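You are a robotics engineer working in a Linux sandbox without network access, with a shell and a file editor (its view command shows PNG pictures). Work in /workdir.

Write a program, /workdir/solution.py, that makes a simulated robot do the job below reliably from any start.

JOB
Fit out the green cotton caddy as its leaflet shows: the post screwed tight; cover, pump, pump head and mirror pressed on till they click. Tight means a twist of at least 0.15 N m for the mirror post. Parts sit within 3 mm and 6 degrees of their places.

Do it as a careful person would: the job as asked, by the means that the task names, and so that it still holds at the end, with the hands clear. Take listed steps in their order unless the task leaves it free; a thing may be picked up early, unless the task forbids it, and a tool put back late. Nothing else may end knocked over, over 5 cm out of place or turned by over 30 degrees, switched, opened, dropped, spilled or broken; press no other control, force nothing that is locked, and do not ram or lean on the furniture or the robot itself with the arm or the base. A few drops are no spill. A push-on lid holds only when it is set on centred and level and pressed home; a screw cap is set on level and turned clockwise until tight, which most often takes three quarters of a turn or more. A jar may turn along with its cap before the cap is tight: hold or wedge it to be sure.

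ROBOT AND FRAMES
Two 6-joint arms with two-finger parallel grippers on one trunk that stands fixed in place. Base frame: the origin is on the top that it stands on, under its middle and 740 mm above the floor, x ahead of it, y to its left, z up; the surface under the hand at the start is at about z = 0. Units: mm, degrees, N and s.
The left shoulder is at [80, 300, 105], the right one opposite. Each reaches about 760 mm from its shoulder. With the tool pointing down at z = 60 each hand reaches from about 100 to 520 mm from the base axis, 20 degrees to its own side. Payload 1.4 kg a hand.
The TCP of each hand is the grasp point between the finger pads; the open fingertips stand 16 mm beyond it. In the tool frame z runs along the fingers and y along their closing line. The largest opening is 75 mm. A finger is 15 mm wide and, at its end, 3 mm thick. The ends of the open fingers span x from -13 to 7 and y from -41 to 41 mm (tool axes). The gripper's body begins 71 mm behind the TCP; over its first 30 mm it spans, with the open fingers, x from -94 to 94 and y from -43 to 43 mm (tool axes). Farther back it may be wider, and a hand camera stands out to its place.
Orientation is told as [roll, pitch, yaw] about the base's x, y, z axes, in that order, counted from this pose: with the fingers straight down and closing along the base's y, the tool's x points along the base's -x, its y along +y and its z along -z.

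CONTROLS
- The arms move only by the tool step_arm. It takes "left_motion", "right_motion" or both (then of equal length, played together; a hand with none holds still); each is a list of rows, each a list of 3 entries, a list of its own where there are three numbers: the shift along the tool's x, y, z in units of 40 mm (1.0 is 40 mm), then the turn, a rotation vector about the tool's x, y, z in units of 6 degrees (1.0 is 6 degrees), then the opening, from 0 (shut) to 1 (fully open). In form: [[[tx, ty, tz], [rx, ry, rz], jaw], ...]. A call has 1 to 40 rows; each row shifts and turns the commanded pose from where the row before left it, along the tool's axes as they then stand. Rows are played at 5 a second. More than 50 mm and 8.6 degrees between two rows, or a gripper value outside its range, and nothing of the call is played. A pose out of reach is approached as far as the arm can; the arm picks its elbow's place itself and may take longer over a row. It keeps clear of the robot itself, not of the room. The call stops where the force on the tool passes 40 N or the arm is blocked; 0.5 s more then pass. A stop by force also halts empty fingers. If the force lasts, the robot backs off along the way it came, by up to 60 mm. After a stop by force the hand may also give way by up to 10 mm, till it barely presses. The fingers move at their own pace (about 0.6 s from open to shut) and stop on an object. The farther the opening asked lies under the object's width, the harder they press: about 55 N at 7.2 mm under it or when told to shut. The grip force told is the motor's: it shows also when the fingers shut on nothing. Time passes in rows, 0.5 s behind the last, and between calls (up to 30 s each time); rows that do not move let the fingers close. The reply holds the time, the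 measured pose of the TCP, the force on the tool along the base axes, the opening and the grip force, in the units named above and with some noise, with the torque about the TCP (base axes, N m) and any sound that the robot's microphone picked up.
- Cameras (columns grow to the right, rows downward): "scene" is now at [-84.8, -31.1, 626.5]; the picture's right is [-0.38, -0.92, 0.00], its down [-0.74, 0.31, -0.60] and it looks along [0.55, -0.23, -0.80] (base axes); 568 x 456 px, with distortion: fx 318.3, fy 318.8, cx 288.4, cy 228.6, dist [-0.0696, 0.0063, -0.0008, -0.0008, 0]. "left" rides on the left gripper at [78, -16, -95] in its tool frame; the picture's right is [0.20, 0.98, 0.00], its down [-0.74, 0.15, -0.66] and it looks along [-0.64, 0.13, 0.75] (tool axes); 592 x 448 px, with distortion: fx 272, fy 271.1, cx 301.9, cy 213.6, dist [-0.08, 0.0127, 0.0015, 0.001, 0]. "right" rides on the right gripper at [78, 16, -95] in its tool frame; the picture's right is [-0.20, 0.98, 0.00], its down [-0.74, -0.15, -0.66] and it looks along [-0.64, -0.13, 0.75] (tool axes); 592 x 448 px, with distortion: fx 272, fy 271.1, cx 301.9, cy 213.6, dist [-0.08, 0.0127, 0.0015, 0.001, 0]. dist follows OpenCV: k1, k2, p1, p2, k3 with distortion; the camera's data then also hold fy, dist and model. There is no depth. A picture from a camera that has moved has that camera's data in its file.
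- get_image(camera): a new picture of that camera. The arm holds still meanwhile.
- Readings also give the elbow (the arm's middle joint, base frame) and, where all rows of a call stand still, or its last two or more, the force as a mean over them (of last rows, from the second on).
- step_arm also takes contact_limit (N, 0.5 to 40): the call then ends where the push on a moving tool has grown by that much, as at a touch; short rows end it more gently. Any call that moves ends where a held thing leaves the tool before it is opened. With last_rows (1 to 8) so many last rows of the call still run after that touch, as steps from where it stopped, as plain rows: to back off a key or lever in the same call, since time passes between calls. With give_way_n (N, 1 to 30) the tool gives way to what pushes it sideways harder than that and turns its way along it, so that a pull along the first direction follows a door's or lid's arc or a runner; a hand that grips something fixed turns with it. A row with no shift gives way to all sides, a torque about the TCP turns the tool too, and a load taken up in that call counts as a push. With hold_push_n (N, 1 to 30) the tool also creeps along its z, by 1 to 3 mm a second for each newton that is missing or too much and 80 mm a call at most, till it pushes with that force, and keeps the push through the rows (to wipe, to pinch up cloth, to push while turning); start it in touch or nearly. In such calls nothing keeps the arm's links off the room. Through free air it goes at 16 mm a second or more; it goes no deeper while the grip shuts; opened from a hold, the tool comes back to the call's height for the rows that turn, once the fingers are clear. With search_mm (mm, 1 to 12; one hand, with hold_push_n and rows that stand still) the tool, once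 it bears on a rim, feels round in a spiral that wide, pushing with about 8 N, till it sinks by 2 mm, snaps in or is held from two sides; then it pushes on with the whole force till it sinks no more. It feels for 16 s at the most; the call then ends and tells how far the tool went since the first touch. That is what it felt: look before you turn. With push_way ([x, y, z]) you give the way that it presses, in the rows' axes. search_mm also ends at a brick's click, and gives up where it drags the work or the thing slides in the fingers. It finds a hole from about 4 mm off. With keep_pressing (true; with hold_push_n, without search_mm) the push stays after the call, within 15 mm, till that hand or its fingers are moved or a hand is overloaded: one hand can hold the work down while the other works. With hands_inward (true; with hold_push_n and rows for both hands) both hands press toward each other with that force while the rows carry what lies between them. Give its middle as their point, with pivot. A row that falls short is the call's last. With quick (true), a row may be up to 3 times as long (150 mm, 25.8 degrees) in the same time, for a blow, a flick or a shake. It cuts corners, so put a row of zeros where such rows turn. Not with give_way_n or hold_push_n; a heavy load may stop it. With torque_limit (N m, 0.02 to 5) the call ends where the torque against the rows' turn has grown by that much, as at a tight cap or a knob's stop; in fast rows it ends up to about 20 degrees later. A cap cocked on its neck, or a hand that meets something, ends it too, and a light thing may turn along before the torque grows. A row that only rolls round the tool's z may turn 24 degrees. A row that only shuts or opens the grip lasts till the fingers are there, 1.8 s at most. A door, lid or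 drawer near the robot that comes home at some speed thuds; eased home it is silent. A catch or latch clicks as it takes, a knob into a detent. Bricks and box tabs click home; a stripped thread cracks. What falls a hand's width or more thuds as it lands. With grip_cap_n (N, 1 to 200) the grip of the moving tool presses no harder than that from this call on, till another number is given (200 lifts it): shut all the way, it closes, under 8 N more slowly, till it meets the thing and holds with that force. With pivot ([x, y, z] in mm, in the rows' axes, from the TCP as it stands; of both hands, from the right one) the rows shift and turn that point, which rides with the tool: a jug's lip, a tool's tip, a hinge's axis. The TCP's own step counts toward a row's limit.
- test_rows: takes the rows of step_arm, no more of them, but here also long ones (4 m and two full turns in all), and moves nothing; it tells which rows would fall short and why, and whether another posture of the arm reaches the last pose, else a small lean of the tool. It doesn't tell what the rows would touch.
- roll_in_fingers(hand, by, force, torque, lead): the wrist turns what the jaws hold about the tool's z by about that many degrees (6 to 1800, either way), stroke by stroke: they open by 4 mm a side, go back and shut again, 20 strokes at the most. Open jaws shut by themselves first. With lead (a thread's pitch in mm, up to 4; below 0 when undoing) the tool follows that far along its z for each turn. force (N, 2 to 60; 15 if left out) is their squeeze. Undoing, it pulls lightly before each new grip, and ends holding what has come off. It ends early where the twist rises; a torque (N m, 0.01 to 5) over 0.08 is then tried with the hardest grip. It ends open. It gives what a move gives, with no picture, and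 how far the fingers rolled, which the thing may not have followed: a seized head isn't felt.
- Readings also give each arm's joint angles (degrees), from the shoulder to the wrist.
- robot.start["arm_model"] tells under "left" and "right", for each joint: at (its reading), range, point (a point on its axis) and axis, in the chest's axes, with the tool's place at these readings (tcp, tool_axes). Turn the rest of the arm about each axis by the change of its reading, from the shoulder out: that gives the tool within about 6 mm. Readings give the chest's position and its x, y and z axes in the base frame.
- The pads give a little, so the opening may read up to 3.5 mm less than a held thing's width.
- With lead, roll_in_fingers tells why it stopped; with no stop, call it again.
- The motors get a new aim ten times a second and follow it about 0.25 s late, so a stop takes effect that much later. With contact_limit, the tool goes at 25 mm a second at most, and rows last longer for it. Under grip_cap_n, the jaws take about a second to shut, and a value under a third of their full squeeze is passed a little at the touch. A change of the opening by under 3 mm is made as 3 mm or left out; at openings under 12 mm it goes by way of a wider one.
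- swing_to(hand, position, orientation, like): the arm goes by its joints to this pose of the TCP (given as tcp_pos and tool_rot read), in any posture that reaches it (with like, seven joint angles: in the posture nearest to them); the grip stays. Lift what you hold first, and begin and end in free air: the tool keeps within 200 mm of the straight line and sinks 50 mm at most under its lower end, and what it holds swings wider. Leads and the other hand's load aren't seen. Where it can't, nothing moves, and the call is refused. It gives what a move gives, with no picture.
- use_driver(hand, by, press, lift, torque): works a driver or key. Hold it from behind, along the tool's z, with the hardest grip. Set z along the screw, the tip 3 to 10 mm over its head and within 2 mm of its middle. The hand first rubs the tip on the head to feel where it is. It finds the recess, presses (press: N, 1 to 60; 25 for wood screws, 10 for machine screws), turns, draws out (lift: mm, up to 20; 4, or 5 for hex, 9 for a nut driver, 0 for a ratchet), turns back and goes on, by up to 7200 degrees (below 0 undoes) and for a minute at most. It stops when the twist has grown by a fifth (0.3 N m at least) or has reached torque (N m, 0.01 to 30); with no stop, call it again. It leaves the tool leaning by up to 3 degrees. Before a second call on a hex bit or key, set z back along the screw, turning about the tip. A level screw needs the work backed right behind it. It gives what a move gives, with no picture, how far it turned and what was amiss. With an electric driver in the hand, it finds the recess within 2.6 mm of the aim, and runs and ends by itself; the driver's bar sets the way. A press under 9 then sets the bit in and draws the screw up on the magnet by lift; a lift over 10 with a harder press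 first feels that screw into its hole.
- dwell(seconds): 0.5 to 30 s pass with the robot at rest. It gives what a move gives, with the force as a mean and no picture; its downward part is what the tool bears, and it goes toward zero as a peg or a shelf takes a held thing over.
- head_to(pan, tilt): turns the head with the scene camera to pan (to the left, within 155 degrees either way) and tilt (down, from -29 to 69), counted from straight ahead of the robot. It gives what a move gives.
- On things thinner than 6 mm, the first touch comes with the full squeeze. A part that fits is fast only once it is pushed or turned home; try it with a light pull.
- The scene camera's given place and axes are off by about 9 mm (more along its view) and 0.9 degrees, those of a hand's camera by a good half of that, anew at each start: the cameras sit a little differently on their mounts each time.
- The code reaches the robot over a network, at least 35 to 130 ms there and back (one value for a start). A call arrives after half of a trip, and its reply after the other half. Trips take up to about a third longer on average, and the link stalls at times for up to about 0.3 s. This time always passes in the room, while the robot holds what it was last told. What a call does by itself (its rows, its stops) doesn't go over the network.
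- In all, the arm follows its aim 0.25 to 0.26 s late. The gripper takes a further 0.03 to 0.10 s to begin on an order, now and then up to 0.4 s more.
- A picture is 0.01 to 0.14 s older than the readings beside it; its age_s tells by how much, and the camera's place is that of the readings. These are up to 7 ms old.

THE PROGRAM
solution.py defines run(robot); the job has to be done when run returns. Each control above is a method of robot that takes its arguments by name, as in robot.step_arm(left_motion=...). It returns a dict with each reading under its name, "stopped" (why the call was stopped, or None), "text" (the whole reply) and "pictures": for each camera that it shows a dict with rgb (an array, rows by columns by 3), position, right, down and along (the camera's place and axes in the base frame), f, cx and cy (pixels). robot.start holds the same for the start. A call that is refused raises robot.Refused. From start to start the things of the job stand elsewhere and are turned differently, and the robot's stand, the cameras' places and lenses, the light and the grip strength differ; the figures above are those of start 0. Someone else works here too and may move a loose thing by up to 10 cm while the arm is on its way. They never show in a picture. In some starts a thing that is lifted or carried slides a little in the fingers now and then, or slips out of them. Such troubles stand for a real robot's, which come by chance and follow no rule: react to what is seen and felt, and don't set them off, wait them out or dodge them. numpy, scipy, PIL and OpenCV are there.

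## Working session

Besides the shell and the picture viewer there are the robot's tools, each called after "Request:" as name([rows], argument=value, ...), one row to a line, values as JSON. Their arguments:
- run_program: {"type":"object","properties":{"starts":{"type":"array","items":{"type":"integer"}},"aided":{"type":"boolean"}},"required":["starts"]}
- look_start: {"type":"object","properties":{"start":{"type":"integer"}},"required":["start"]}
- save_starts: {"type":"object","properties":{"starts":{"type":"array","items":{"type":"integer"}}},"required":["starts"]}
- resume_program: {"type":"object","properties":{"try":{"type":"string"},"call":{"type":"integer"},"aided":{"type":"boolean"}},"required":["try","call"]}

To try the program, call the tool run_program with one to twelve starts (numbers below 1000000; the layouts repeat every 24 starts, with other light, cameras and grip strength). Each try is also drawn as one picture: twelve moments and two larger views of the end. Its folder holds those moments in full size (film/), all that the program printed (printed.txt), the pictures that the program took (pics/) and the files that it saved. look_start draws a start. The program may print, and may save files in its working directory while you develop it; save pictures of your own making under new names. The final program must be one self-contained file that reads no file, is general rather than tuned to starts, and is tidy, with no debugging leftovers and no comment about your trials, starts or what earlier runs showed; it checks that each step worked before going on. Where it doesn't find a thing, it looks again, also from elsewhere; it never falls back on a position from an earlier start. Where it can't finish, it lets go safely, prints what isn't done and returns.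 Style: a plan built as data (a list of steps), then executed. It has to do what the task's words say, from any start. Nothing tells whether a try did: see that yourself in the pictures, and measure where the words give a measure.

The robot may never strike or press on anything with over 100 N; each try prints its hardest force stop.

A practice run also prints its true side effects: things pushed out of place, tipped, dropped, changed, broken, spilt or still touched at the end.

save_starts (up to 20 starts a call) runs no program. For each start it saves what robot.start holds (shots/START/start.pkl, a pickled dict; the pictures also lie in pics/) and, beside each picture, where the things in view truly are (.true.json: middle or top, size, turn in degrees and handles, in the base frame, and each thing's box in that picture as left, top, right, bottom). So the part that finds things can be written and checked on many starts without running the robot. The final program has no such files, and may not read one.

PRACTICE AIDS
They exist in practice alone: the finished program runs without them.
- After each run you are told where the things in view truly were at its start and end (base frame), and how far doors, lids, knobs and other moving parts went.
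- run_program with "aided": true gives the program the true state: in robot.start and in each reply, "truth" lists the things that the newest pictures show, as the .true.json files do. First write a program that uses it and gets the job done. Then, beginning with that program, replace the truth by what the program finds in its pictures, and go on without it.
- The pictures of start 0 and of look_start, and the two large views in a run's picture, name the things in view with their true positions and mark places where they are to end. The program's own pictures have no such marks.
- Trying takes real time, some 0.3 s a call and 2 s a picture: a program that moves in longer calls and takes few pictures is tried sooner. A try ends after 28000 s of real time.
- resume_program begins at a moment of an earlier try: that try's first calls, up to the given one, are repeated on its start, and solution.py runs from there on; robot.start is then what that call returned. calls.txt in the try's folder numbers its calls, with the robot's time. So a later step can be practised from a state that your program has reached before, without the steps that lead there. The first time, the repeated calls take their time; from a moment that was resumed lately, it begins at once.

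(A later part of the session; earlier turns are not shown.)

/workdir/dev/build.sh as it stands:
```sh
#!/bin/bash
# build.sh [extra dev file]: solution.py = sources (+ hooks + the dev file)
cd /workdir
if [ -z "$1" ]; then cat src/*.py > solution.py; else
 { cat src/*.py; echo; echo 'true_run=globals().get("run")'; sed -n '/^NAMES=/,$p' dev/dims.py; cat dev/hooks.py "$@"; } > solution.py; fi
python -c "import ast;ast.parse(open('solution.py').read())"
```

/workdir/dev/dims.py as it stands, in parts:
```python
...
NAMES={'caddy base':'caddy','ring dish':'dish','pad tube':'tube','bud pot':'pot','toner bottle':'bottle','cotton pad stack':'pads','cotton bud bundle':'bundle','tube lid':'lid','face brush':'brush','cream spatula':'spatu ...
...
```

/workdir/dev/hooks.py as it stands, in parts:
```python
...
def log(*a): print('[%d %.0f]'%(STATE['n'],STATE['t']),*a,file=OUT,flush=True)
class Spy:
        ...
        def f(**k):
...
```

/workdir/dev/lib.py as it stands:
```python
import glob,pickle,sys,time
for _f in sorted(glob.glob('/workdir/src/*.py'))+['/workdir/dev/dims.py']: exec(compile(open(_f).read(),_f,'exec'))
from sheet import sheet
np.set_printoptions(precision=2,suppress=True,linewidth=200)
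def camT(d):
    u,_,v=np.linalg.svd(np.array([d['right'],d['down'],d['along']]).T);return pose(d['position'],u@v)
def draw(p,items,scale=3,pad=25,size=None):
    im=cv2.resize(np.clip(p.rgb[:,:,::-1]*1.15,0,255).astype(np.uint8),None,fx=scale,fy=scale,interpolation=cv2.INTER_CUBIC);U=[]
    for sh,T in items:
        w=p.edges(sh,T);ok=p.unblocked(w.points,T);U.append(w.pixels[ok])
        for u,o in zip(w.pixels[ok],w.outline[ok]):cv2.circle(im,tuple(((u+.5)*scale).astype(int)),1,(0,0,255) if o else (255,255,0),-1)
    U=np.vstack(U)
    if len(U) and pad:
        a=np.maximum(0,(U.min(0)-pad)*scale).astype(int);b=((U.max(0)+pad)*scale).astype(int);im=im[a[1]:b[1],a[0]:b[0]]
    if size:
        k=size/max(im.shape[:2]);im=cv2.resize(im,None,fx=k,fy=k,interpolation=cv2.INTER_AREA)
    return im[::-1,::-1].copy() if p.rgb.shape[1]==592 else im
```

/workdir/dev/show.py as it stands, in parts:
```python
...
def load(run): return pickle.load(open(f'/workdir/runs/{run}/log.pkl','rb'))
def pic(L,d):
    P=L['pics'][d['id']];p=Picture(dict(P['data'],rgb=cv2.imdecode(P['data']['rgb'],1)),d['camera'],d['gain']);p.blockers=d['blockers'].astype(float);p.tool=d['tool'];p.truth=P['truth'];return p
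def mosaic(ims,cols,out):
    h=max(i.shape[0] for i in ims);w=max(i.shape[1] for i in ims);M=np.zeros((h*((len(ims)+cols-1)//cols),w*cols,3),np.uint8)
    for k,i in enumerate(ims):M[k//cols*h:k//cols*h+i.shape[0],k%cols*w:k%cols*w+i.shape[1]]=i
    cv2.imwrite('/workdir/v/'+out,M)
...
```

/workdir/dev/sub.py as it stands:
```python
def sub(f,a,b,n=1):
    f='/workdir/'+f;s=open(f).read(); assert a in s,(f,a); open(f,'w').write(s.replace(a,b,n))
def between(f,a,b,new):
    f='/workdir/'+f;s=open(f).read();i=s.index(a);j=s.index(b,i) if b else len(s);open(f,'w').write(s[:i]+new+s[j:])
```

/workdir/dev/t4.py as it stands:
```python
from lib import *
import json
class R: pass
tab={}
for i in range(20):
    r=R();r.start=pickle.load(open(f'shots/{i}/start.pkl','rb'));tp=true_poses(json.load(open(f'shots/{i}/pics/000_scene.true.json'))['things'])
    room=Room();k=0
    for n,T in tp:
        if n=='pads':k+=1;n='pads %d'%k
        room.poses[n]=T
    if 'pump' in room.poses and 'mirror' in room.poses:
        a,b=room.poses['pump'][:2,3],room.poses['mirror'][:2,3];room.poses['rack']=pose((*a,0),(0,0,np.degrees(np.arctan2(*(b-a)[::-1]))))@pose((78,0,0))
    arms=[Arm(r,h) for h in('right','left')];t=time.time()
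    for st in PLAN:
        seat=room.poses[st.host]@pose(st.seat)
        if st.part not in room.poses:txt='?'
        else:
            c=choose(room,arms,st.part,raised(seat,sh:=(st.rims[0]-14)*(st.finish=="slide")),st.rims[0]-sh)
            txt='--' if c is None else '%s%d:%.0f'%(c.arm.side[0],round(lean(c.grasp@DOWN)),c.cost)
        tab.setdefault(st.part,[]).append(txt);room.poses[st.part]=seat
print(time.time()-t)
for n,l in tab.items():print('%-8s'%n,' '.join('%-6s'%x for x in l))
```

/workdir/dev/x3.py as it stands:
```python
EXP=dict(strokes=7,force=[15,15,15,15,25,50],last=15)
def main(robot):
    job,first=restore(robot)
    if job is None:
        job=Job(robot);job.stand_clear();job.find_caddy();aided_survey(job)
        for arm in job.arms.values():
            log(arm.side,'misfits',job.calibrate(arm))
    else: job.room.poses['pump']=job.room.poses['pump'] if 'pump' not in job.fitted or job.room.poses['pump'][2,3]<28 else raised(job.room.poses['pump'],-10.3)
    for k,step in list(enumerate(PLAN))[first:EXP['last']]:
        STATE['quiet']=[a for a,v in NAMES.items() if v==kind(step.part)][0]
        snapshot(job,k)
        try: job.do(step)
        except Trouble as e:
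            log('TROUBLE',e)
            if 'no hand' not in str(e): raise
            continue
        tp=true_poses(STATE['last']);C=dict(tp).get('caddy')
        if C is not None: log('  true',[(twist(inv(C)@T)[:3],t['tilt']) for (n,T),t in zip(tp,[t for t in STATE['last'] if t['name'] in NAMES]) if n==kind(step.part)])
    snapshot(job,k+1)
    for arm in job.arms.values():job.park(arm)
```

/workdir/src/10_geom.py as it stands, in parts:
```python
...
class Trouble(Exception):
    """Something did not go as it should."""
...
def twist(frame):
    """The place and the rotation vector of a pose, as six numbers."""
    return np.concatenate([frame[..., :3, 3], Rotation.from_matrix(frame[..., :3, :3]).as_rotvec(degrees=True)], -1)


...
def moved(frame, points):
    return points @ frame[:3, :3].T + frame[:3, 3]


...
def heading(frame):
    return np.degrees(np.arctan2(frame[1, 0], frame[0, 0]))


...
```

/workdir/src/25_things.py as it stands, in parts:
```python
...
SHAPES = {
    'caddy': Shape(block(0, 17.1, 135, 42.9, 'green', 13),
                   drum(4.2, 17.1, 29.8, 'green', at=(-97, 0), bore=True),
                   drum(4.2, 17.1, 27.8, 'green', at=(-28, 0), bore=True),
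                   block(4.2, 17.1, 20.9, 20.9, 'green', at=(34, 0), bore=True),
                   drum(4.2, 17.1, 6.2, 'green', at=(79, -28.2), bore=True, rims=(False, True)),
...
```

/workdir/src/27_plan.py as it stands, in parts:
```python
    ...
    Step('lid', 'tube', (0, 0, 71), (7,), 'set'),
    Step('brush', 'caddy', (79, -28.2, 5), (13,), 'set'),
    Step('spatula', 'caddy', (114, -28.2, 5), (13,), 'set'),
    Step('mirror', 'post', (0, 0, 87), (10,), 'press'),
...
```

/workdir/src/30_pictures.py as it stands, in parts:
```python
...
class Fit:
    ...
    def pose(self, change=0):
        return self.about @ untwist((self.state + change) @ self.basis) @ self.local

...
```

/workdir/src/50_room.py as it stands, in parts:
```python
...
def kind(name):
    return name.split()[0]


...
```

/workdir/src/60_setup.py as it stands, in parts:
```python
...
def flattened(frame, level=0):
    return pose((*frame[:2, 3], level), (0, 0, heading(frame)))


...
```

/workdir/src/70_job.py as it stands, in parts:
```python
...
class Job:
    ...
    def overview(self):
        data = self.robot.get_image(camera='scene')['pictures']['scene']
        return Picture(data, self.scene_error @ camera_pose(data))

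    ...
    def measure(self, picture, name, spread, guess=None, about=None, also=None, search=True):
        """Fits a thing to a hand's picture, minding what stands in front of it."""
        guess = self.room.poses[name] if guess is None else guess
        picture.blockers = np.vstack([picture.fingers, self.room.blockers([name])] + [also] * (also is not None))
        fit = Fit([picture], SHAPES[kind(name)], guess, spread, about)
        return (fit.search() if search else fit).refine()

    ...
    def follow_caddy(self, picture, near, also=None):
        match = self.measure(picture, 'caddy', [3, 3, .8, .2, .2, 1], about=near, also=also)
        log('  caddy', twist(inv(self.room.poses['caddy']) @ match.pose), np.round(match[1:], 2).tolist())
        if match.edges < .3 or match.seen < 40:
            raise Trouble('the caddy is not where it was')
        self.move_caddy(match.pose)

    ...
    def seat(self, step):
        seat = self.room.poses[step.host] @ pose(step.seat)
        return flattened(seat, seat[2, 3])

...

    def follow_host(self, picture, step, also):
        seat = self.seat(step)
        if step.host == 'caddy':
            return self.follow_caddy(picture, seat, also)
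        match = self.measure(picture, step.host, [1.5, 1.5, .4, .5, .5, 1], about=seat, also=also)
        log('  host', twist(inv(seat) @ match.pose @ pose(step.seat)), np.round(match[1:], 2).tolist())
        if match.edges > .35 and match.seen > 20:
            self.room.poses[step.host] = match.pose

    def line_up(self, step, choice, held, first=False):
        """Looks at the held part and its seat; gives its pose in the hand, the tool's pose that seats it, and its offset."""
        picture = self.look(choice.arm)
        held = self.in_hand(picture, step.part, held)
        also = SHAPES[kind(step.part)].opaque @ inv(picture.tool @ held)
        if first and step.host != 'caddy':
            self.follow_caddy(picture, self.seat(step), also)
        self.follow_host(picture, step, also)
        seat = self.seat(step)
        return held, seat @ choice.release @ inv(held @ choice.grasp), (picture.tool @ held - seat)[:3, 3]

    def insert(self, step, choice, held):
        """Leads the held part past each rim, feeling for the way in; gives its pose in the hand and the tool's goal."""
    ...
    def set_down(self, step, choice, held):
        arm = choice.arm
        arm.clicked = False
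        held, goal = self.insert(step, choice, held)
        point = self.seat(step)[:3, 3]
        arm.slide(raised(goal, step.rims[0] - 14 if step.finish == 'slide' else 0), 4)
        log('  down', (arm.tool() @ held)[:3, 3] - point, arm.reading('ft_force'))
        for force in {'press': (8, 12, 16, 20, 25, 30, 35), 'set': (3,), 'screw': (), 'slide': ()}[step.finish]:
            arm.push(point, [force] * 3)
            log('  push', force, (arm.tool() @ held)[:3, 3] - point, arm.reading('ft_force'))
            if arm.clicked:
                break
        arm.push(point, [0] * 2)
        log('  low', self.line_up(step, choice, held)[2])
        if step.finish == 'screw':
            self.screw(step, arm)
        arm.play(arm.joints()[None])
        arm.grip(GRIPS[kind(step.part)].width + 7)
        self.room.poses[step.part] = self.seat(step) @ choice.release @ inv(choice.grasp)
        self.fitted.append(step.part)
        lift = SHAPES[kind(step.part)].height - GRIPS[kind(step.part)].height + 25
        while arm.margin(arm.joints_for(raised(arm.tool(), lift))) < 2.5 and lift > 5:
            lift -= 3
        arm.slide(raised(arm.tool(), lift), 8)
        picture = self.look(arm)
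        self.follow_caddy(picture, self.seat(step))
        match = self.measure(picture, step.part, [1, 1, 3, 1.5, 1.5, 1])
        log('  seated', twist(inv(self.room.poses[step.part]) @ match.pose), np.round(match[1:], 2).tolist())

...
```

```bash
cd /workdir; sed -n '/STEP brush/,$p' runs/015_start18/out.txt | grep -v ' caddy \[\|SNAP' | tr -s ' ' | cut -c1-160; grep -E ' at |push|low|SAYS|true' runs/015_start18/out.txt | head -14 | tr -s ' '
```

```text
[633 1146] STEP brush right tilt 10 cost 1.5
[639 1157] part [-0. 1.1 0. 0.8 -0.8 -0. ] [0.66, 0.79, 88.0]
[641 1158] part [-0.2 0.1 -0. 0.1 0.2 0. ] [0.64, 0.67, 93.0]
[643 1160] part [ 1. -0.3 -0.3 0. 0. 0. ] [0.62, 0.58, 118.0]
[643 1160] grasp off [-0.7 1.5 -1.2 -0.2 -0.5 0.3]
[645 1163] width 21.4 19.6
[647 1165] held [-0.6 -0.3 -0. 0.6 0.3 -0.1] [0.71, 0.65, 145.0]
[651 1170] held [ 0.5 0.2 -0.7 0. -0.3 -0. ] [0.62, 0.89, 145.0]
[653 1172] held [-0.1 0. 0. -0.1 0.1 0. ] [0.62, 0.87, 146.0]
[653 1172] at 13 0 [ 0.2 0.1 16. ] bias [0. 0. 0.] [0.7 0. 1.3]
[655 1174] held [-0.1 -0.2 0.2 -0.1 -0.3 0. ] [0.57, 0.85, 129.0]
[655 1174] at 13 1 [-0.4 0.3 5.6] bias [-0.1 -0. 0. ] [3.6 1.9 0.2]
[656 1176] down [ 0.7 -0.3 1.2] [ 0.1 -0.9 1.6]
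[657 1177] push 3 [ 0.6 -0.7 -1.4] [1.2 0.8 1.1]
[659 1178] held [-0.1 -0.1 0.2 -0.1 -0.2 0. ] [0.61, 0.86, 119.0]
[659 1178] low [ 0.3 0.4 -1.2]
[663 1183] seated [ 0. 0.1 -1.2 0.8 0.1 0. ] [0.6, 0.86, 98.0]
[663 1183] true [(array([ 79.1, -29.3, 3. ]), 0)]
[663 1183] STEP spatula right tilt 30 cost 5.0
[668 1189] part [ 1. -1. -0. -0.3 -0.7 -0.5] [0.79, 0.96, 84.0]
[670 1191] part [-0. -0.4 0. -0.3 -2.1 -0.5] [0.71, 0.91, 92.0]
[672 1193] part [ 0. 0.5 -0. -0.2 -1.1 -0.4] [0.56, 0.77, 102.0]
[672 1193] grasp off [-2. -0.4 0.5 -0.5 1.1 -0.3]
[674 1196] width 3.1 27.0
[676 1198] held [-1.2 0.3 -0.9 0.4 0.4 -0.1] [0.71, 0.86, 110.0]
[680 1204] held [-0.2 0. -0.2 -0.3 0.3 -0.2] [0.73, 0.83, 110.0]
[682 1206] held [-0.5 -0.1 -0.1 0.1 -1.7 -0.4] [0.66, 0.66, 109.0]
[682 1206] at 13 0 [ 0.8 2.1 15.7] bias [0. 0. 0.] [2.3 0.7 2.7]
[684 1208] held [ 0.6 0.1 0.8 -0.3 1.1 0.1] [0.7, 0.74, 109.0]
[684 1208] at 13 1 [ 0.8 -0.7 12.6] bias [0. 0.7 0. ] [ 1.3 -2.4 10.5]
[686 1211] held [ 0.1 0. 0.3 0.3 0.8 -0. ] [0.66, 0.66, 90.0]
[686 1211] at 13 2 [0.4 0.6 6. ] bias [-0.5 -0.4 0. ] [0.7 0.6 1.8]
[687 1213] down [-0.1 0.6 -0.6] [0. 1.7 1.5]
[688 1214] push 3 [-0.2 0.9 -1.4] [1.2 0.8 1.3]
[690 1215] held [-0.7 -0. -0.9 0.1 0.6 0.3] [0.63, 0.59, 82.0]
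[690 1215] low [-0.1 0.3 0. ]
[694 1219] seated [-0.1 -0.2 -2.4 -0. -0.4 -0. ] [0.73, 0.91, 89.0]
[694 1219] true [(array([114.1, -29. , 3. ]), 0)]
[694 1219] STEP mirror right tilt 15 cost 4.9
[699 1230] part [ 0.1 -0.2 -1.4 -0.1 0. -0.1] [0.45, 0.74, 290.0]
[701 1231] part [ 0.1 -0.2 -0.4 -0. 0. -0.1] [0.45, 0.72, 299.0]
[703 1233] part [-1.4 0.5 0.4 0. 0. 0.2] [0.4, 0.55, 337.0]
[703 1233] grasp off [-0.4 1.9 -0.3 -0.3 0.2 -0. ]
[705 1236] width 8.2 50.7
[707 1237] held [ 0.2 -0.5 -1.5 -0.3 0.1 0.7] [0.42, 0.54, 205.0]
[709 1240] held [ 0.1 0.1 0. 0. -0.3 -0.1] [0.48, 0.69, 207.0]
[709 1240] TROUBLE the caddy is not where it was
[709 1240] Traceback (most recent call last):
 File "solution.py", line 1361, in run
 try: main(Spy(robot))
 ~~~~^^^^^^^^^^^^
 File "solution.py", line 1375, in main
 try: job.do(step)
 ~~~~~~^^^^^^
 File "solution.py", line 1290, in do
 self.set_down(step, choice, self.fetch(step, choice))
 ~~~~~~~~~~~~~^^^^^^^^^^^^^^^^^^^^^^^^^^^^^^^^^^^^^^^^
 File "solution.py", line 1214, in set_down
 held, goal = self.insert(step, choice, held)
 ~~~~~~~~~~~^^^^^^^^^^^^^^^^^^^^
 File "solution.py", line 1192, in insert
 held, goal, off = self.line_up(step, choice, held, True)
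 ~~~~~~~~~~~~^^^^^^^^^^^^^^^^^^^^^^^^^^
 File "solution.py", line 1182, in line_up
 self.follow_caddy(picture, self.seat(step), also)
 ~~~~~~~~~~~~~~~~~^^^^^^^^^^^^^^^^^^^^^^^^^^^^^^^^
 File "solution.py", line 1113, in follow_caddy
 raise Trouble('the caddy is not where it was')
<run_path>.Trouble: the caddy is not where it was

[709 1240] real s 147
[594 1100] at 9 0 [ 0.4 0.2 14.3] bias [0. 0. 0.] [0.8 1.4 2.2]
[596 1102] at 9 1 [0.2 0.1 5.2] bias [-0.4 -0. 0. ] [3. 2.2 6.5]
[598 1105] push 8 [ 0.3 -0.5 3. ] [0.8 0.4 9.1]
[599 1106] SAYS step_arm None heard: snap
[599 1106] push 12 [ 0.2 -0.1 -1.4] [ 2.2 1.2 10.7]
[601 1107] low [ 0. -0.1 -0.4]
[605 1110] true [(array([33. , -0.8, 83. ]), 0)]
[623 1136] at 7 0 [-1.7 2.1 10.6] bias [0. 0. 0.] [1.1 0.2 1.9]
[625 1139] at 7 1 [-0.1 -0.2 0.4] bias [ 0.2 -0.5 0. ] [ 0.7 -0.4 2. ]
[627 1141] push 3 [ 0.1 1.9 -1.9] [ 0.6 -1. 1. ]
[629 1142] low [-0.9 0.5 -1.5]
[633 1146] true [(array([-97. , -0.4, 76. ]), 0)]
[653 1172] at 13 0 [ 0.2 0.1 16. ] bias [0. 0. 0.] [0.7 0. 1.3]
[655 1174] at 13 1 [-0.4 0.3 5.6] bias [-0.1 -0. 0. ] [3.6 1.9 0.2]
```

```bash
cd /workdir; python dev/show.py 015_start18 703 709 684 653
```

```text
(no output)
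```

View /workdir/v/s.png

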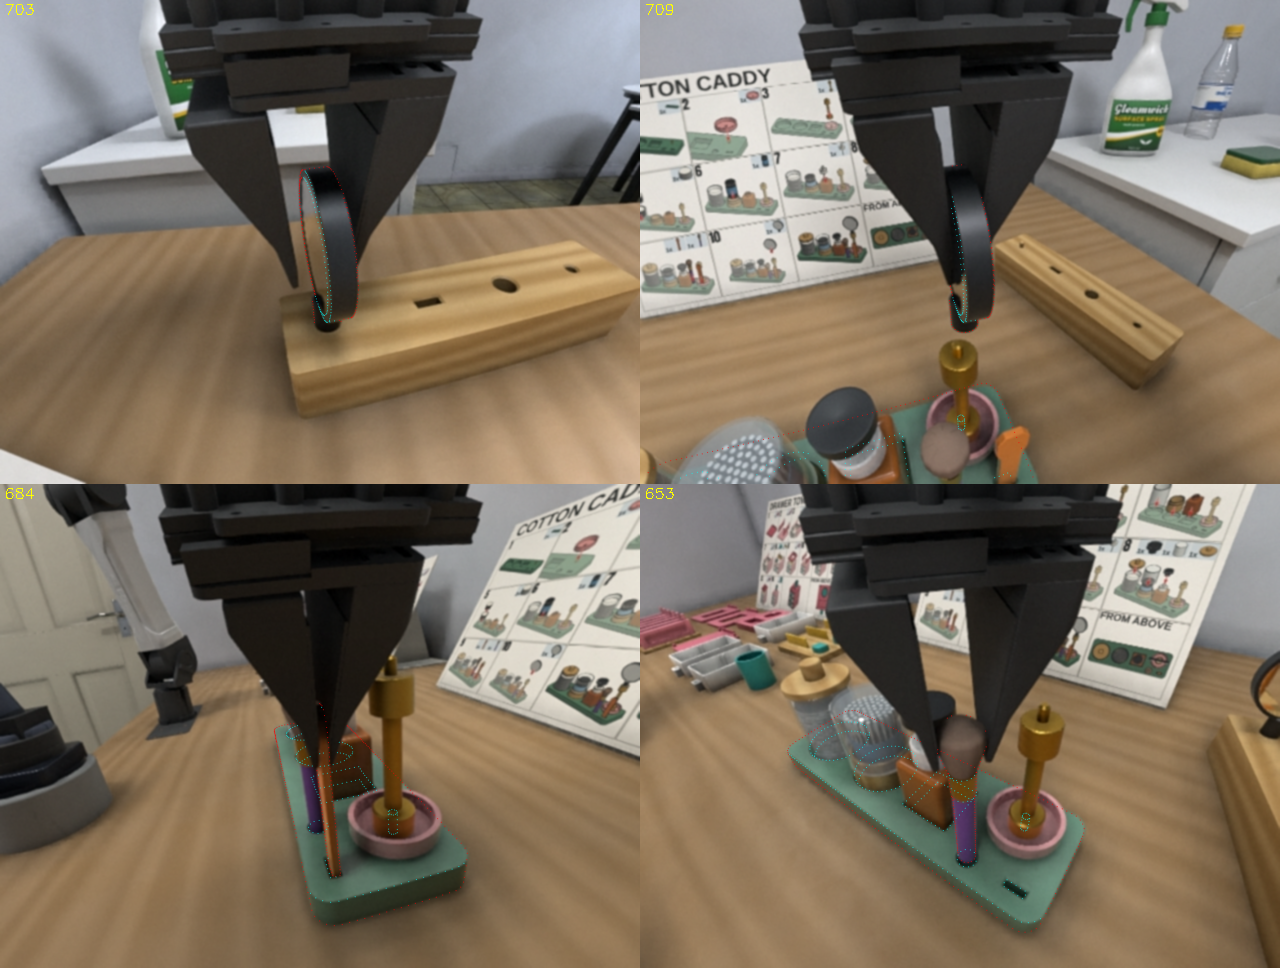

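```bash
cd /workdir; cat > /tmp/e.py <<'E'
exec(open('/workdir/dev/sub.py').read())
sub('src/27_plan.py',"(79, -28.2, 5), (13,)","(79, -28.2, 3), (15,)");sub('src/27_plan.py',"(114, -28.2, 5), (13,)","(114, -28.2, 3), (15,)")
sub('src/70_job.py','''        seat = self.room.poses[step.host] @ pose(step.seat)
        return flattened(seat, seat[2, 3])''','''        return pose(moved(self.room.poses[step.host], step.seat), (0, 0, heading(self.room.poses['caddy'])))''')
between('src/70_job.py','    def follow_host(','    def line_up(','''    def follow_host(self, picture, step, also, width):
        seat = self.seat(step)
        if step.host == 'caddy':
            return self.follow_caddy(picture, seat, also)
        match = self.measure(picture, step.host, [width, width, .4, .5, .5, 1], about=seat, also=also)
        log('  host', twist(inv(seat) @ match.pose @ inv(self.room.poses[step.host]) @ seat), np.round(match[1:], 2).tolist())
        if match.edges > .35 and match.seen > 20:
            self.room.poses[step.host] = match.pose
        elif width > 2:
            raise Trouble('the %s is not where it was' % step.host)

''')
sub('src/70_job.py','''        if first and step.host != 'caddy':
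            self.follow_caddy(picture, self.seat(step), also)
        self.follow_host(picture, step, also)
''','''        self.follow_host(picture, step, also, 3 if first else 1.5)
''')
sub('src/70_job.py','''        self.follow_caddy(picture, self.seat(step))
        match = self.measure(picture, step.part''','''        if step.host == 'caddy':
            self.follow_caddy(picture, self.seat(step))
        match = self.measure(picture, step.part''')
sub('dev/t4.py',"seat=room.poses[st.host]@pose(st.seat)","seat=pose(moved(room.poses[st.host],st.seat),(0,0,heading(room.poses['caddy'])))")
between('dev/x3.py',"    else: job.room.poses['pump']","    for k,step","")
sub('dev/x3.py',"            log('TROUBLE',e)\n","            log('TROUBLE',e);job.overview();log([(t['name'],t['centre'],t['tilt']) for t in STATE['last'] if NAMES.get(t['name'])==kind(step.part)])\n")
sub('dev/x3.py',"if 'no hand' not in str(e): raise","if 'no hand' not in str(e): print(e);return")
E
python /tmp/e.py; dev/build.sh dev/x3.py; python dev/t4.py | tail -4
```

```text
lid      l10:3  l10:3  l5:3   l5:3   l5:2   l10:3  l5:2   l5:3   l5:2   l10:3  l5:3   l5:2   l5:2   l5:3   l5:2   l10:3  l5:3   l5:3   l5:3   l5:2  
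brush    r10:2  ?      r10:2  r10:1  r10:2  r10:2  r10:2  r10:2  r10:2  ?      r10:2  r10:1  r10:2  r10:2  r10:1  ?      r10:1  r10:2  r10:2  r10:2 
spatula  r25:5  r25:5  r25:5  r25:5  r25:5  r5:6   r25:5  r25:5  r15:11 r5:5   r25:5  r25:5  r25:5  r25:5  r25:5  r5:4   r20:7  r25:5  r25:5  r25:5 
mirror   r10:6  r10:6  r15:5  r10:5  r10:4  r10:6  r10:5  r10:5  r10:4  --     r10:6  r10:4  r10:5  r10:6  r10:4  --     r10:4  r10:5  r10:5  r10:5 
```

Request:
run_program(starts=[0,1,2,3,4,5], aided=true)

```text
start 0: the program ran to its end; ended at 833 s after 508 calls; force stops 0; side effects: cc lid is still touched; picture: runs/016_start0/film.png
truly, at the start (base frame, mm): caddy base middle [257.0, -157.0, 16.0], turned -101.0 degrees; ring dish middle [370.0, -285.0, 7.0], turned -92.0 degrees; pad tube middle [263.0, 45.0, 39.0], turned -94.0 degrees; bud pot middle [414.0, -132.0, 20.0], turned -55.0 degrees; toner bottle middle [484.0, 115.0, 35.0], turned -83.0 degrees; cotton pad stack middle [222.0, 144.0, 15.0], turned -63.0 degrees; cotton pad stack middle [377.0, 137.0, 15.0], turned -98.0 degrees; cotton bud bundle middle [477.0, -35.0, 36.0], turned -128.0 degrees; tube lid middle [388.0, 21.0, 14.0], turned -83.0 degrees; face brush middle [313.0, -406.0, 78.0], turned -105.0 degrees; cream spatula middle [361.0, -419.0, 68.0], turned -15.0 degrees; mirror post middle [373.0, -213.0, 49.0], turned -81.0 degrees; toner pump middle [264.0, -392.0, 39.0], turned -105.0 degrees; bud cover middle [465.0, -240.0, 27.0], turned -98.0 degrees; pump head middle [479.0, -308.0, 11.0], turned -89.0 degrees; swivel mirror middle [416.0, -434.0, 84.0], turned -105.0 degrees
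truly, at the end (base frame, mm): caddy base middle [257.0, -157.0, 16.0], turned -101.0 degrees; ring dish middle [251.0, -257.0, 25.0], turned -53.0 degrees; pad tube middle [276.0, -63.0, 44.0], turned -107.0 degrees; bud pot middle [262.0, -130.0, 25.0], turned -40.0 degrees; toner bottle middle [250.0, -190.0, 40.0], turned 169.0 degrees; cotton pad stack middle [275.0, -63.0, 24.0], turned -77.0 degrees; cotton pad stack middle [276.0, -63.0, 54.0], turned -129.0 degrees; cotton bud bundle middle [261.0, -131.0, 45.0], turned -120.0 degrees; tube lid middle [279.0, -65.0, 97.0], turned -101.0 degrees; face brush middle [313.0, -405.0, 78.0], turned -105.0 degrees; cream spatula middle [361.0, -419.0, 68.0], turned -15.0 degrees; mirror post middle [250.0, -257.0, 71.0], turned -28.0 degrees; toner pump middle [250.0, -190.0, 58.0], turned -63.0 degrees; bud cover middle [262.0, -130.0, 62.0], turned -50.0 degrees; pump head middle [250.0, -190.0, 94.0], turned -57.0 degrees; swivel mirror middle [416.0, -434.0, 84.0], turned -105.0 degrees
the lid does not go in

start 1: the program ran to its end; ended at 137 s after 58 calls; force stops 0; side effects: none; picture: runs/016_start1/film.png
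truly, at the start (base frame, mm): caddy base middle [268.0, -146.0, 16.0], turned -95.0 degrees; ring dish middle [368.0, -337.0, 7.0], turned -83.0 degrees; pad tube middle [293.0, 38.0, 39.0], turned -87.0 degrees; bud pot middle [387.0, -163.0, 20.0], turned -79.0 degrees; toner bottle middle [443.0, 108.0, 35.0], turned -112.0 degrees; cotton pad stack middle [206.0, 106.0, 15.0], turned -102.0 degrees; cotton pad stack middle [362.0, 133.0, 15.0], turned -96.0 degrees; cotton bud bundle middle [467.0, -122.0, 36.0], turned -94.0 degrees; tube lid middle [370.0, 48.0, 14.0], turned -88.0 degrees; cream spatula middle [293.0, -422.0, 68.0], turned -6.0 degrees; mirror post middle [275.0, -341.0, 49.0], turned -83.0 degrees; bud cover middle [398.0, -249.0, 27.0], turned -63.0 degrees; pump head middle [474.0, -347.0, 11.0], turned -97.0 degrees; swivel mirror middle [350.0, -429.0, 84.0], turned -96.0 degrees; drawer divider middle [411.0, 276.0, 17.0], turned -90.0 degrees; drawer divider middle [455.0, 276.0, 17.0], turned -90.0 degrees
truly, at the end (base frame, mm): caddy base middle [268.0, -146.0, 16.0], turned -95.0 degrees; ring dish middle [368.0, -337.0, 7.0], turned -83.0 degrees; pad tube middle [293.0, 38.0, 39.0], turned -87.0 degrees; bud pot middle [387.0, -163.0, 20.0], turned -79.0 degrees; toner bottle middle [443.0, 108.0, 35.0], turned -112.0 degrees; cotton pad stack middle [206.0, 106.0, 15.0], turned -102.0 degrees; cotton pad stack middle [362.0, 133.0, 15.0], turned -96.0 degrees; cotton bud bundle middle [467.0, -122.0, 36.0], turned -94.0 degrees; tube lid middle [370.0, 48.0, 14.0], turned -88.0 degrees; face brush middle [244.0, -417.0, 78.0], turned -96.0 degrees; cream spatula middle [293.0, -422.0, 68.0], turned -6.0 degrees; mirror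 post middle [275.0, -341.0, 49.0], turned -83.0 degrees; toner pump middle [194.0, -411.0, 39.0], turned -96.0 degrees; bud cover middle [398.0, -249.0, 27.0], turned -63.0 degrees; pump head middle [474.0, -347.0, 11.0], turned -97.0 degrees; swivel mirror middle [350.0, -429.0, 84.0], turned -96.0 degrees
~~~~~~~~^^^^^^^^^^^^^^^^^^^^^^^^^^^^^^^^^^^^^^^^
  File "solution.py", line 1038, in travel
    for leg in self.room.route(arm, goal, load, without, wanted):
               ~~~~~~~~~~~~~~~^^^^^^^^^^^^^^^^^^^^^^^^^^^^^^^^^^
  File "solution.py", line 889, in route
    across = self.sweep(arm, up[-1], down[-1], pull)
  File "solution.py", line 921, in sweep
    count = 2 + int(max(norm(ends[1, :3, 3] - ends[0, :3, 3]) / 25, abs(end - start).max() / 6))
                ~~~^^^^^^^^^^^^^^^^^^^^^^^^^^^^^^^^^^^^^^^^^^^^^^^^^^^^^^^^^^^^^^^^^^^^^^^^^^^^^
ValueError: cannot convert float NaN to integer

start 2: the program ran to its end; ended at 470 s after 232 calls; force stops 0; side effects: none; picture: runs/016_start2/film.png
truly, at the start (base frame, mm): caddy base middle [281.0, -55.0, 16.0], turned -87.0 degrees; ring dish middle [383.0, -45.0, 7.0], turned -94.0 degrees; pad tube middle [156.0, 36.0, 39.0], turned -68.0 degrees; bud pot middle [296.0, 129.0, 20.0], turned -93.0 degrees; toner bottle middle [532.0, 135.0, 35.0], turned -88.0 degrees; cotton pad stack middle [191.0, 202.0, 15.0], turned -88.0 degrees; cotton pad stack middle [455.0, 211.0, 15.0], turned -106.0 degrees; cotton bud bundle middle [454.0, 141.0, 36.0], turned -96.0 degrees; tube lid middle [392.0, 62.0, 14.0], turned -100.0 degrees; face brush middle [284.0, -344.0, 78.0], turned -99.0 degrees; cream spatula middle [334.0, -352.0, 68.0], turned -9.0 degrees; mirror post middle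 [182.0, -185.0, 49.0], turned -111.0 degrees; toner pump middle [235.0, -336.0, 39.0], turned -99.0 degrees; bud cover middle [457.0, -151.0, 27.0], turned -102.0 degrees; pump head middle [376.0, -148.0, 11.0], turned -72.0 degrees; swivel mirror middle [390.0, -361.0, 84.0], turned -99.0 degrees
truly, at the end (base frame, mm): caddy base middle [281.0, -55.0, 16.0], turned -87.0 degrees; ring dish middle [300.0, -154.0, 26.0], turned -100.0 degrees; pad tube middle [156.0, 36.0, 39.0], turned -68.0 degrees; bud pot middle [279.0, -28.0, 25.0], turned -113.0 degrees; toner bottle middle [532.0, 135.0, 35.0], turned -88.0 degrees; cotton pad stack middle [191.0, 202.0, 15.0], turned -88.0 degrees; cotton pad stack middle [455.0, 211.0, 15.0], turned -106.0 degrees; cotton bud bundle middle [454.0, 141.0, 36.0], turned -96.0 degrees; tube lid middle [392.0, 62.0, 14.0], turned -100.0 degrees; face brush middle [284.0, -344.0, 78.0], turned -99.0 degrees; cream spatula middle [334.0, -352.0, 68.0], turned -9.0 degrees; mirror post middle [299.0, -154.0, 71.0], turned -57.0 degrees; toner pump middle [235.0, -336.0, 39.0], turned -99.0 degrees; bud cover middle [457.0, -151.0, 27.0], turned -102.0 degrees; pump head middle [376.0, -148.0, 11.0], turned -72.0 degrees; swivel mirror middle [390.0, -361.0, 84.0], turned -99.0 degrees
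the table is not in the picture

start 3: the program ran to its end; ended at 859 s after 547 calls; force stops 0; side effects: cc spatula is still touched; cc brush is still touched; picture: runs/016_start3/film.png
truly, at the start (base frame, mm): caddy base middle [237.0, -49.0, 16.0], turned -83.0 degrees; ring dish middle [376.0, -159.0, 7.0], turned -88.0 degrees; pad tube middle [300.0, 147.0, 39.0], turned -96.0 degrees; bud pot middle [461.0, 9.0, 20.0], turned -109.0 degrees; toner bottle middle [514.0, 163.0, 35.0], turned -128.0 degrees; cotton pad stack middle [188.0, 221.0, 15.0], turned -119.0 degrees; cotton pad stack middle [358.0, 230.0, 15.0], turned -95.0 degrees; cotton bud bundle middle [470.0, 92.0, 36.0], turned -90.0 degrees; tube lid middle [391.0, 96.0, 14.0], turned -79.0 degrees; face brush middle [291.0, -337.0, 78.0], turned -83.0 degrees; cream spatula middle [341.0, -331.0, 68.0], turned 7.0 degrees; mirror post middle [317.0, -247.0, 49.0], turned -70.0 degrees; toner pump middle [241.0, -343.0, 39.0], turned -83.0 degrees; bud cover middle [469.0, -152.0, 27.0], turned -94.0 degrees; pump head middle [458.0, -268.0, 11.0], turned -93.0 degrees; swivel mirror middle [397.0, -324.0, 84.0], turned -83.0 degrees
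truly, at the end (base frame, mm): caddy base middle [237.0, -49.0, 16.0], turned -83.0 degrees; ring dish middle [262.0, -146.0, 26.0], turned -74.0 degrees; pad tube middle [225.0, 46.0, 44.0], turned -120.0 degrees; bud pot middle [233.0, -21.0, 25.0], turned -120.0 degrees; toner bottle middle [242.0, -83.0, 40.0], turned -173.0 degrees; cotton pad stack middle [224.0, 46.0, 24.0], turned -83.0 degrees; cotton pad stack middle [225.0, 47.0, 54.0], turned -139.0 degrees; cotton bud bundle middle [234.0, -21.0, 45.0], turned -124.0 degrees; tube lid middle [225.0, 46.0, 90.0], turned -105.0 degrees; face brush middle [219.0, -126.0, 57.0], turned -28.0 degrees; cream spatula middle [225.0, -158.0, 73.0], turned 102.0 degrees; mirror post middle [263.0, -146.0, 71.0], turned 20.0 degrees; toner pump middle [242.0, -83.0, 58.0], turned -49.0 degrees; bud cover middle [233.0, -21.0, 62.0], turned -41.0 degrees; pump head middle [242.0, -83.0, 94.0], turned -16.0 degrees; parts block middle [316.0, -333.0, 26.0], turned 7.0 degrees
the caddy is not where it was

start 4: the program ran to its end; ended at 942 s after 580 calls; force stops 0; side effects: none; picture: runs/016_start4/film.png
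truly, at the start (base frame, mm): caddy base middle [250.0, -53.0, 16.0], turned -96.0 degrees; ring dish middle [356.0, -188.0, 7.0], turned -74.0 degrees; pad tube middle [287.0, 139.0, 39.0], turned -96.0 degrees; bud pot middle [435.0, 3.0, 20.0], turned -111.0 degrees; toner bottle middle [454.0, 149.0, 35.0], turned -111.0 degrees; cotton pad stack middle [253.0, 223.0, 15.0], turned -86.0 degrees; cotton pad stack middle [373.0, 214.0, 15.0], turned -79.0 degrees; cotton bud bundle middle [474.0, 82.0, 36.0], turned -96.0 degrees; tube lid middle [370.0, 123.0, 14.0], turned -97.0 degrees; face brush middle [327.0, -323.0, 78.0], turned -108.0 degrees; cream spatula middle [375.0, -338.0, 68.0], turned -18.0 degrees; mirror post middle [285.0, -223.0, 49.0], turned -77.0 degrees; toner pump middle [279.0, -308.0, 39.0], turned -108.0 degrees; bud cover middle [440.0, -148.0, 27.0], turned -73.0 degrees; pump head middle [473.0, -238.0, 11.0], turned -86.0 degrees; swivel mirror middle [429.0, -355.0, 84.0], turned -108.0 degrees
truly, at the end (base frame, mm): caddy base middle [250.0, -53.0, 16.0], turned -96.0 degrees; ring dish middle [251.0, -153.0, 26.0], turned -43.0 degrees; pad tube middle [261.0, 44.0, 44.0], turned -112.0 degrees; bud pot middle [252.0, -25.0, 25.0], turned -131.0 degrees; toner bottle middle [246.0, -86.0, 40.0], turned 174.0 degrees; cotton pad stack middle [260.0, 44.0, 24.0], turned -115.0 degrees; cotton pad stack middle [260.0, 43.0, 54.0], turned -113.0 degrees; cotton bud bundle middle [252.0, -24.0, 45.0], turned -126.0 degrees; tube lid middle [261.0, 44.0, 90.0], turned -117.0 degrees; face brush middle [213.0, -125.0, 57.0], turned -56.0 degrees; cream spatula middle [211.0, -153.0, 59.0], turned 84.0 degrees; mirror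 post middle [252.0, -152.0, 71.0], turned 2.0 degrees; toner pump middle [246.0, -86.0, 58.0], turned -42.0 degrees; bud cover middle [252.0, -25.0, 62.0], turned -40.0 degrees; pump head middle [246.0, -86.0, 94.0], turned -47.0 degrees; swivel mirror middle [188.0, -281.0, 6.0], turned 174.0 degrees

start 5: the program ran to its end; ended at 153 s after 67 calls; force stops 0; side effects: none; picture: runs/016_start5/film.png
truly, at the start (base frame, mm): caddy base middle [264.0, -140.0, 16.0], turned -91.0 degrees; ring dish middle [361.0, -227.0, 7.0], turned -92.0 degrees; pad tube middle [299.0, 47.0, 39.0], turned -95.0 degrees; bud pot middle [439.0, -174.0, 20.0], turned -86.0 degrees; toner bottle middle [438.0, 103.0, 35.0], turned -96.0 degrees; cotton pad stack middle [260.0, 128.0, 15.0], turned -116.0 degrees; cotton pad stack middle [469.0, -14.0, 15.0], turned -88.0 degrees; cotton bud bundle middle [465.0, -91.0, 36.0], turned -93.0 degrees; tube lid middle [389.0, 1.0, 14.0], turned -78.0 degrees; face brush middle [313.0, -447.0, 78.0], turned -87.0 degrees; cream spatula middle [363.0, -445.0, 68.0], turned 3.0 degrees; mirror post middle [296.0, -355.0, 49.0], turned -122.0 degrees; bud cover middle [374.0, -301.0, 27.0], turned -96.0 degrees; pump head middle [452.0, -359.0, 11.0], turned -88.0 degrees; swivel mirror middle [420.0, -442.0, 84.0], turned -87.0 degrees; drawer divider middle [411.0, 276.0, 17.0], turned -90.0 degrees
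truly, at the end (base frame, mm): caddy base middle [264.0, -140.0, 16.0], turned -91.0 degrees; ring dish middle [361.0, -227.0, 7.0], turned -92.0 degrees; pad tube middle [299.0, 47.0, 39.0], turned -95.0 degrees; bud pot middle [439.0, -174.0, 20.0], turned -86.0 degrees; toner bottle middle [438.0, 103.0, 35.0], turned -96.0 degrees; cotton pad stack middle [260.0, 128.0, 15.0], turned -116.0 degrees; cotton pad stack middle [469.0, -14.0, 15.0], turned -88.0 degrees; cotton bud bundle middle [465.0, -91.0, 36.0], turned -93.0 degrees; tube lid middle [389.0, 1.0, 14.0], turned -78.0 degrees; face brush middle [313.0, -447.0, 78.0], turned -87.0 degrees; cream spatula middle [363.0, -445.0, 68.0], turned 3.0 degrees; mirror post middle [296.0, -355.0, 49.0], turned -122.0 degrees; toner pump middle [263.0, -450.0, 39.0], turned -87.0 degrees; bud cover middle [374.0, -301.0, 27.0], turned -96.0 degrees; pump head middle [452.0, -359.0, 11.0], turned -88.0 degrees; swivel mirror middle [420.0, -442.0, 84.0], turned -87.0 degrees
  r = _umath_linalg.det(a, signature=signature)
rm/_rotation.pyx", line 1159, in scipy.spatial.transform._rotation.Rotation.from_matrix
    u, s, vh = gufunc(a, signature=signature)
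               ~~~~~~^^^^^^^^^^^^^^^^^^^^^^^^
    raise LinAlgError("SVD did not converge")
numpy.linalg.LinAlgError: SVD did not converge
```

```bash
cd /workdir; for s in 0 1 2 3 4 5; do echo "== $s"; grep -E 'TRUTH|SAYS|TROUBLE|misfits|real s' runs/016_start$s/out.txt | grep -v 'heard: snap$' | tr -s ' ' | cut -c1-230 | head -12; done
```

```text
== 0
[40 87] right misfits [0.5 0.4 0.6 0.5 0.8 0.5 0.4 0.5 0.6 0.9]
[75 171] left misfits [0.7 0.4 0.5 0.5 1.3 0.8 1.5 0.9 1.5 0.8]
[507 833] TROUBLE the lid does not go in
[508 833] real s 729
== 1
[39 87] right misfits [0.6 2.8 0.4 1.3 0.6 0.8 0.4 0.9 1.1 0.6]
 log(arm.side,'misfits',job.calibrate(arm))
[58 137] real s 89
== 2
[41 95] right misfits [1.1 1.3 1.5 1.1 0.5 0.6 0.9 0.6 0.7 0.8]
[73 172] left misfits [0.8 1. 1.3 1.2 1.1 1. 0.8 0.6 0.8 0.6]
[231 470] TROUBLE the table is not in the picture
[232 470] real s 392
== 3
[39 90] right misfits [0.5 1. 1.4 1.4 1.2 1. 1.4 0.9 0.9 1. ]
[76 183] left misfits [0.8 0.5 1.8 0.6 0.7 1.4 0.9 1.5 1. 1.8]
[376 650] TRUTH face brush [291.0, -337.0, 78.0] -> [290.0, -332.0, 78.0] yaw -83.0 tilt 6
[536 846] TRUTH face brush [220.0, -132.0, 57.0] -> [219.0, -128.0, 57.0] yaw -24.0 tilt 4
[538 848] TRUTH face brush [219.0, -128.0, 57.0] -> [219.0, -126.0, 57.0] yaw -24.0 tilt 6
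[546 859] TROUBLE the caddy is not where it was
[547 859] real s 746
== 4
[40 94] right misfits [0.3 1. 0.6 1.1 0.9 0.6 0.9 0.6 0.8 0.8]
[72 176] left misfits [0.7 1.2 0.7 0.3 0.6 1.2 0.7 1.4 1. 0.9]
[543 890] TRUTH face brush [214.0, -128.0, 57.0] -> [214.0, -125.0, 57.0] yaw -56.0 tilt 4
[574 930] SAYS step_arm None heard: thud
[580 942] real s 818
== 5
[41 90] right misfits [0.7 0.8 1.3 0.7 0.5 1.1 1. 1.1 0.9 0.9]
 log(arm.side,'misfits',job.calibrate(arm))
[67 153] real s 95
```

```bash
cd /workdir; sed -n '/STEP lid/,$p' runs/016_start0/out.txt | grep -v 'held \[' | tr -s ' ' | cut -c1-130 | head -30; echo; sed -n '/STEP spatula/,$p' runs/016_start4/out.txt | grep -v 'SNAP\| caddy \[' | tr -s ' ' | cut -c1-130 | head -64
```

```text
[466 773] STEP lid left tilt 10 cost 2.9
[472 786] part [-2. -0.5 -0.2 0. -0. -0. ] [0.77, 0.92, 210.0]
[474 788] part [-0.2 0.3 0.5 0. 0. -0. ] [0.79, 0.96, 234.0]
[476 790] part [ 0.1 -0.4 -0.3 0. -0. 0. ] [0.72, 0.93, 247.0]
[476 790] grasp off [-2.3 0. -0.7 0.2 -0.4 -0.1]
[478 793] width 16.8 16.3
[482 797] host [ 0.5 -0.8 -0.2 0.2 -0.1 -0. ] [0.84, 0.79, 108.0]
[484 799] host [ 2.1 3.9 -0.4 1.2 -0.3 -0. ] [0.68, 0.94, 97.0]
[484 799] at 7 0 [-3. 3. 8.9] bias [0. 0. 0.] [ 3.9 -4.2 2. ]
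[486 802] host [-1.3 1.1 -0.2 0.4 -0. 0. ] [0.67, 0.96, 111.0]
[486 802] at 7 1 [ 0.3 -1.9 6.6] bias [-0.2 -0.2 0. ] [ 2.3 -4.8 4.9]
[488 805] host [ 0.2 0.5 -0.2 0.9 -0.1 0. ] [0.67, 1.0, 99.0]
[488 805] at 7 2 [-0.3 -0.7 6.7] bias [-1.2 0.3 0. ] [ 3.2 -5.2 5.6]
[490 808] host [-0.6 0.2 0.2 0. -0.2 -0. ] [0.7, 0.98, 85.0]
[490 808] at 7 3 [ 0.4 -0.7 6.4] bias [-1.1 0.9 0. ] [-3.7 5.3 -0.4]
[492 810] host [ 0.9 -0.3 0. 0.3 -0.1 -0. ] [0.66, 0.98, 102.0]
[492 810] at 7 4 [0.3 0.5 6.7] bias [-1.5 1. 0. ] [ 2.5 -4.1 4.4]
[494 813] host [ 0.5 -0.3 0.1 0.2 -0.1 -0. ] [0.64, 0.99, 108.0]
[494 813] at 7 5 [0.4 0.4 6.6] bias [-1.4 1.1 0. ] [ 3.8 -4.6 3.9]
[496 816] host [-0.3 0.1 0.1 -0.1 0. 0. ] [0.67, 0.98, 103.0]
[496 816] at 7 6 [0.4 0.3 6.4] bias [-1.2 1. 0. ] [ 2.5 -4.2 5.4]
[498 819] host [ 0.6 -0.7 0.1 -0.2 0.1 0. ] [0.63, 0.99, 109.0]
[498 819] at 7 7 [0.5 0.2 6.5] bias [-1.6 0.6 0. ] [ 3.4 -5. 4.5]
[500 822] host [-0.3 -0.3 0.1 -0.7 -0.1 -0. ] [0.63, 0.96, 111.0]
[500 822] at 7 8 [ 0.3 -1.3 6.3] bias [-1.5 0.7 0. ] [ 2. -3.2 3.7]
[502 824] host [-0.6 1.4 -0.1 0.3 -0. 0. ] [0.68, 0.98, 99.0]
[502 824] at 7 9 [ 0. -0.7 6. ] bias [-1.5 1.2 0. ] [ 3.4 -5.9 5.1]
[504 827] host [-0. 0.5 0.2 0. 0.1 0. ] [0.69, 0.98, 80.0]
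[504 827] at 7 10 [-0.4 -0.1 6. ] bias [-2. 1.1 0. ] [ 2.3 -5.1 3.8]
[506 830] host [-0.2 -0.2 0.2 0.1 0.1 0. ] [0.68, 0.97, 82.0]

[514 852] STEP spatula right tilt 25 cost 4.8
[519 859] part [ 0.4 0.1 -0. -0.2 0. -0.4] [0.8, 0.96, 78.0]
[521 861] part [-0. 1. -0.1 -0.1 -0.1 0.2] [0.75, 0.9, 84.0]
[523 863] part [-0.3 0.5 -0.2 -0.3 -0.6 -0.1] [0.58, 0.46, 102.0]
[523 863] grasp off [ 0.6 0.2 1.4 -0.5 0.9 0.2]
[525 866] width 3.4 22.8
[527 868] held [ 0.2 0.1 1.4 0.3 -3. -0.4] [0.76, 0.91, 103.0]
[531 876] held [ 1.3 0.2 2.1 0. -1.9 -0.9] [0.72, 0.87, 104.0]
[533 878] held [ 0.3 -0. 0.7 0. -0.1 -0.1] [0.74, 0.86, 105.0]
[533 878] at 15 0 [ 0.3 -0.6 17.1] bias [0. 0. 0.] [ 1.4 -1.2 2.5]
[535 881] held [ 0.7 0.1 1.1 -0. 0.7 0.1] [0.75, 0.82, 87.0]
[535 881] at 15 1 [ 1.3 -1.8 9.2] bias [-0.3 0.5 0. ] [ 0.9 -0.6 5.6]
[536 882] down [ 1.8 -2.3 9.2] [0.3 1.9 9.4]
[537 884] push 3 [ 1.6 -2.1 9.1] [-0.4 -1.2 11.3]
[539 885] held [ 0.5 0. 1.2 -0.1 0. 0.1] [0.75, 0.81, 89.0]
[539 885] low [ 1.3 -1.4 8.2]
[543 890] TRUTH face brush [214.0, -128.0, 57.0] -> [214.0, -125.0, 57.0] yaw -56.0 tilt 4
[543 890] seated [-0. -1.4 1. -2.3 0.9 -1.1] [0.73, 1.0, 80.0]
[543 890] true [(array([103.5, -28.3, 15. ]), 19)]
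[543 890] STEP mirror right tilt 15 cost 5.1
[548 898] part [ 0.7 1.8 -1.2 0.1 -0. 0.5] [0.4, 0.76, 279.0]
[550 899] part [-0.9 0.4 -1.2 0. -0. 0. ] [0.39, 0.76, 294.0]
[552 902] part [-1.4 -0.2 0.8 0. -0. 0.2] [0.38, 0.51, 339.0]
[552 902] grasp off [ 1.6 -0.9 1.4 0.2 -0.2 0.1]
[554 905] width 8.2 46.8
[556 906] held [-1. -0.9 1.6 -0.7 0.2 0.1] [0.39, 0.44, 185.0]
[558 910] held [-0.7 -0.3 1.5 0.1 -0.1 -0.1] [0.49, 0.59, 187.0]
[558 910] host [ 0.2 0.6 -0.3 -0.4 -0.1 0. ] [0.63, 0.97, 150.0]
[560 912] held [-0.5 -0.2 1.7 -0.2 -0.3 -0.3] [0.42, 0.55, 188.0]
[560 912] host [-0.6 0.2 -0.1 -0.4 0.1 0. ] [0.7, 0.96, 134.0]
[560 912] at 10 0 [-0.3 -0.9 12.5] bias [0. 0. 0.] [3. 1.7 3. ]
[562 915] held [-0.5 -0.2 1. -0.1 0.4 -0.1] [0.42, 0.54, 190.0]
[562 915] host [-0.1 -0. -0.1 -0.1 -0.1 0. ] [0.7, 0.97, 133.0]
[562 915] at 10 1 [ 1.7 -0.1 4.8] bias [0.1 1.1 0. ] [2.9 0.6 3.7]
[563 916] down [ 2.3 -1.1 4.8] [3. 3.3 5.6]
[564 918] push 8 [ 1.9 -1.3 4.4] [ 1.1 1.5 11.5]
[565 919] push 12 [ 2.3 -1.5 4.4] [-0.9 0.9 14.1]
[566 920] push 16 [ 2.1 -1.6 4. ] [-0.8 0. 18.5]
[567 921] push 20 [ 1.8 -1.9 1.8] [ 0.8 1.1 21.8]
[568 923] push 25 [ 0.7 -2.7 0.2] [ 0.3 0.9 24.4]
[569 924] push 30 [ 0.8 -3.5 0. ] [ 1.2 0.5 30.6]
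[570 925] push 35 [ 0. -3.9 -0.4] [-1.2 -0.2 31.4]
[572 926] held [ 0.1 0.1 -0.1 0.2 -0. 0. ] [0.41, 0.5, 192.0]
[572 926] host [ 0.3 0.6 -0.1 -0. -0.1 0. ] [0.72, 0.95, 133.0]
[572 926] low [ 1.6 -0.2 5.2]
[574 930] SAYS step_arm None heard: thud
[576 931] seated [-0.4 1.7 -1.3 1.9 -0.5 0.1] [0.25, 0.0, 240.0]
[576 931] true [(array([233.2, -37.8, -3. ]), 92)]
[580 942] real s 818
```

```bash
cd /workdir; cat >> dev/show.py <<'E'
E
python - <<'E'
import sys;sys.path.insert(0,'dev')
from show import *
ims=[]
for run,items in (('016_start0',[(482,'tube'),(484,'tube'),(494,'tube')]),('016_start4',[(533,'spatula'),(539,'spatula'),(560,'mirror'),(572,'mirror')]),('016_start3',[(536,None),(546,None)])):
    L=load(run)
    for n,nm in items:
        F={f['name']:f for f in L['fits'] if f['n']==n};f=F[nm] if nm else list(F.values())[0];p=pic(L,f['pics'][0])
        im=np.ascontiguousarray(draw(p,[(SHAPES[f['name']],f['match'][0])],3,60,440));cv2.putText(im,'%s %d'%(run[-1],n),(4,14),0,.5,(0,255,255));ims.append(im)
mosaic(ims,3,'s.png')
E
```

```text
(no output)
```

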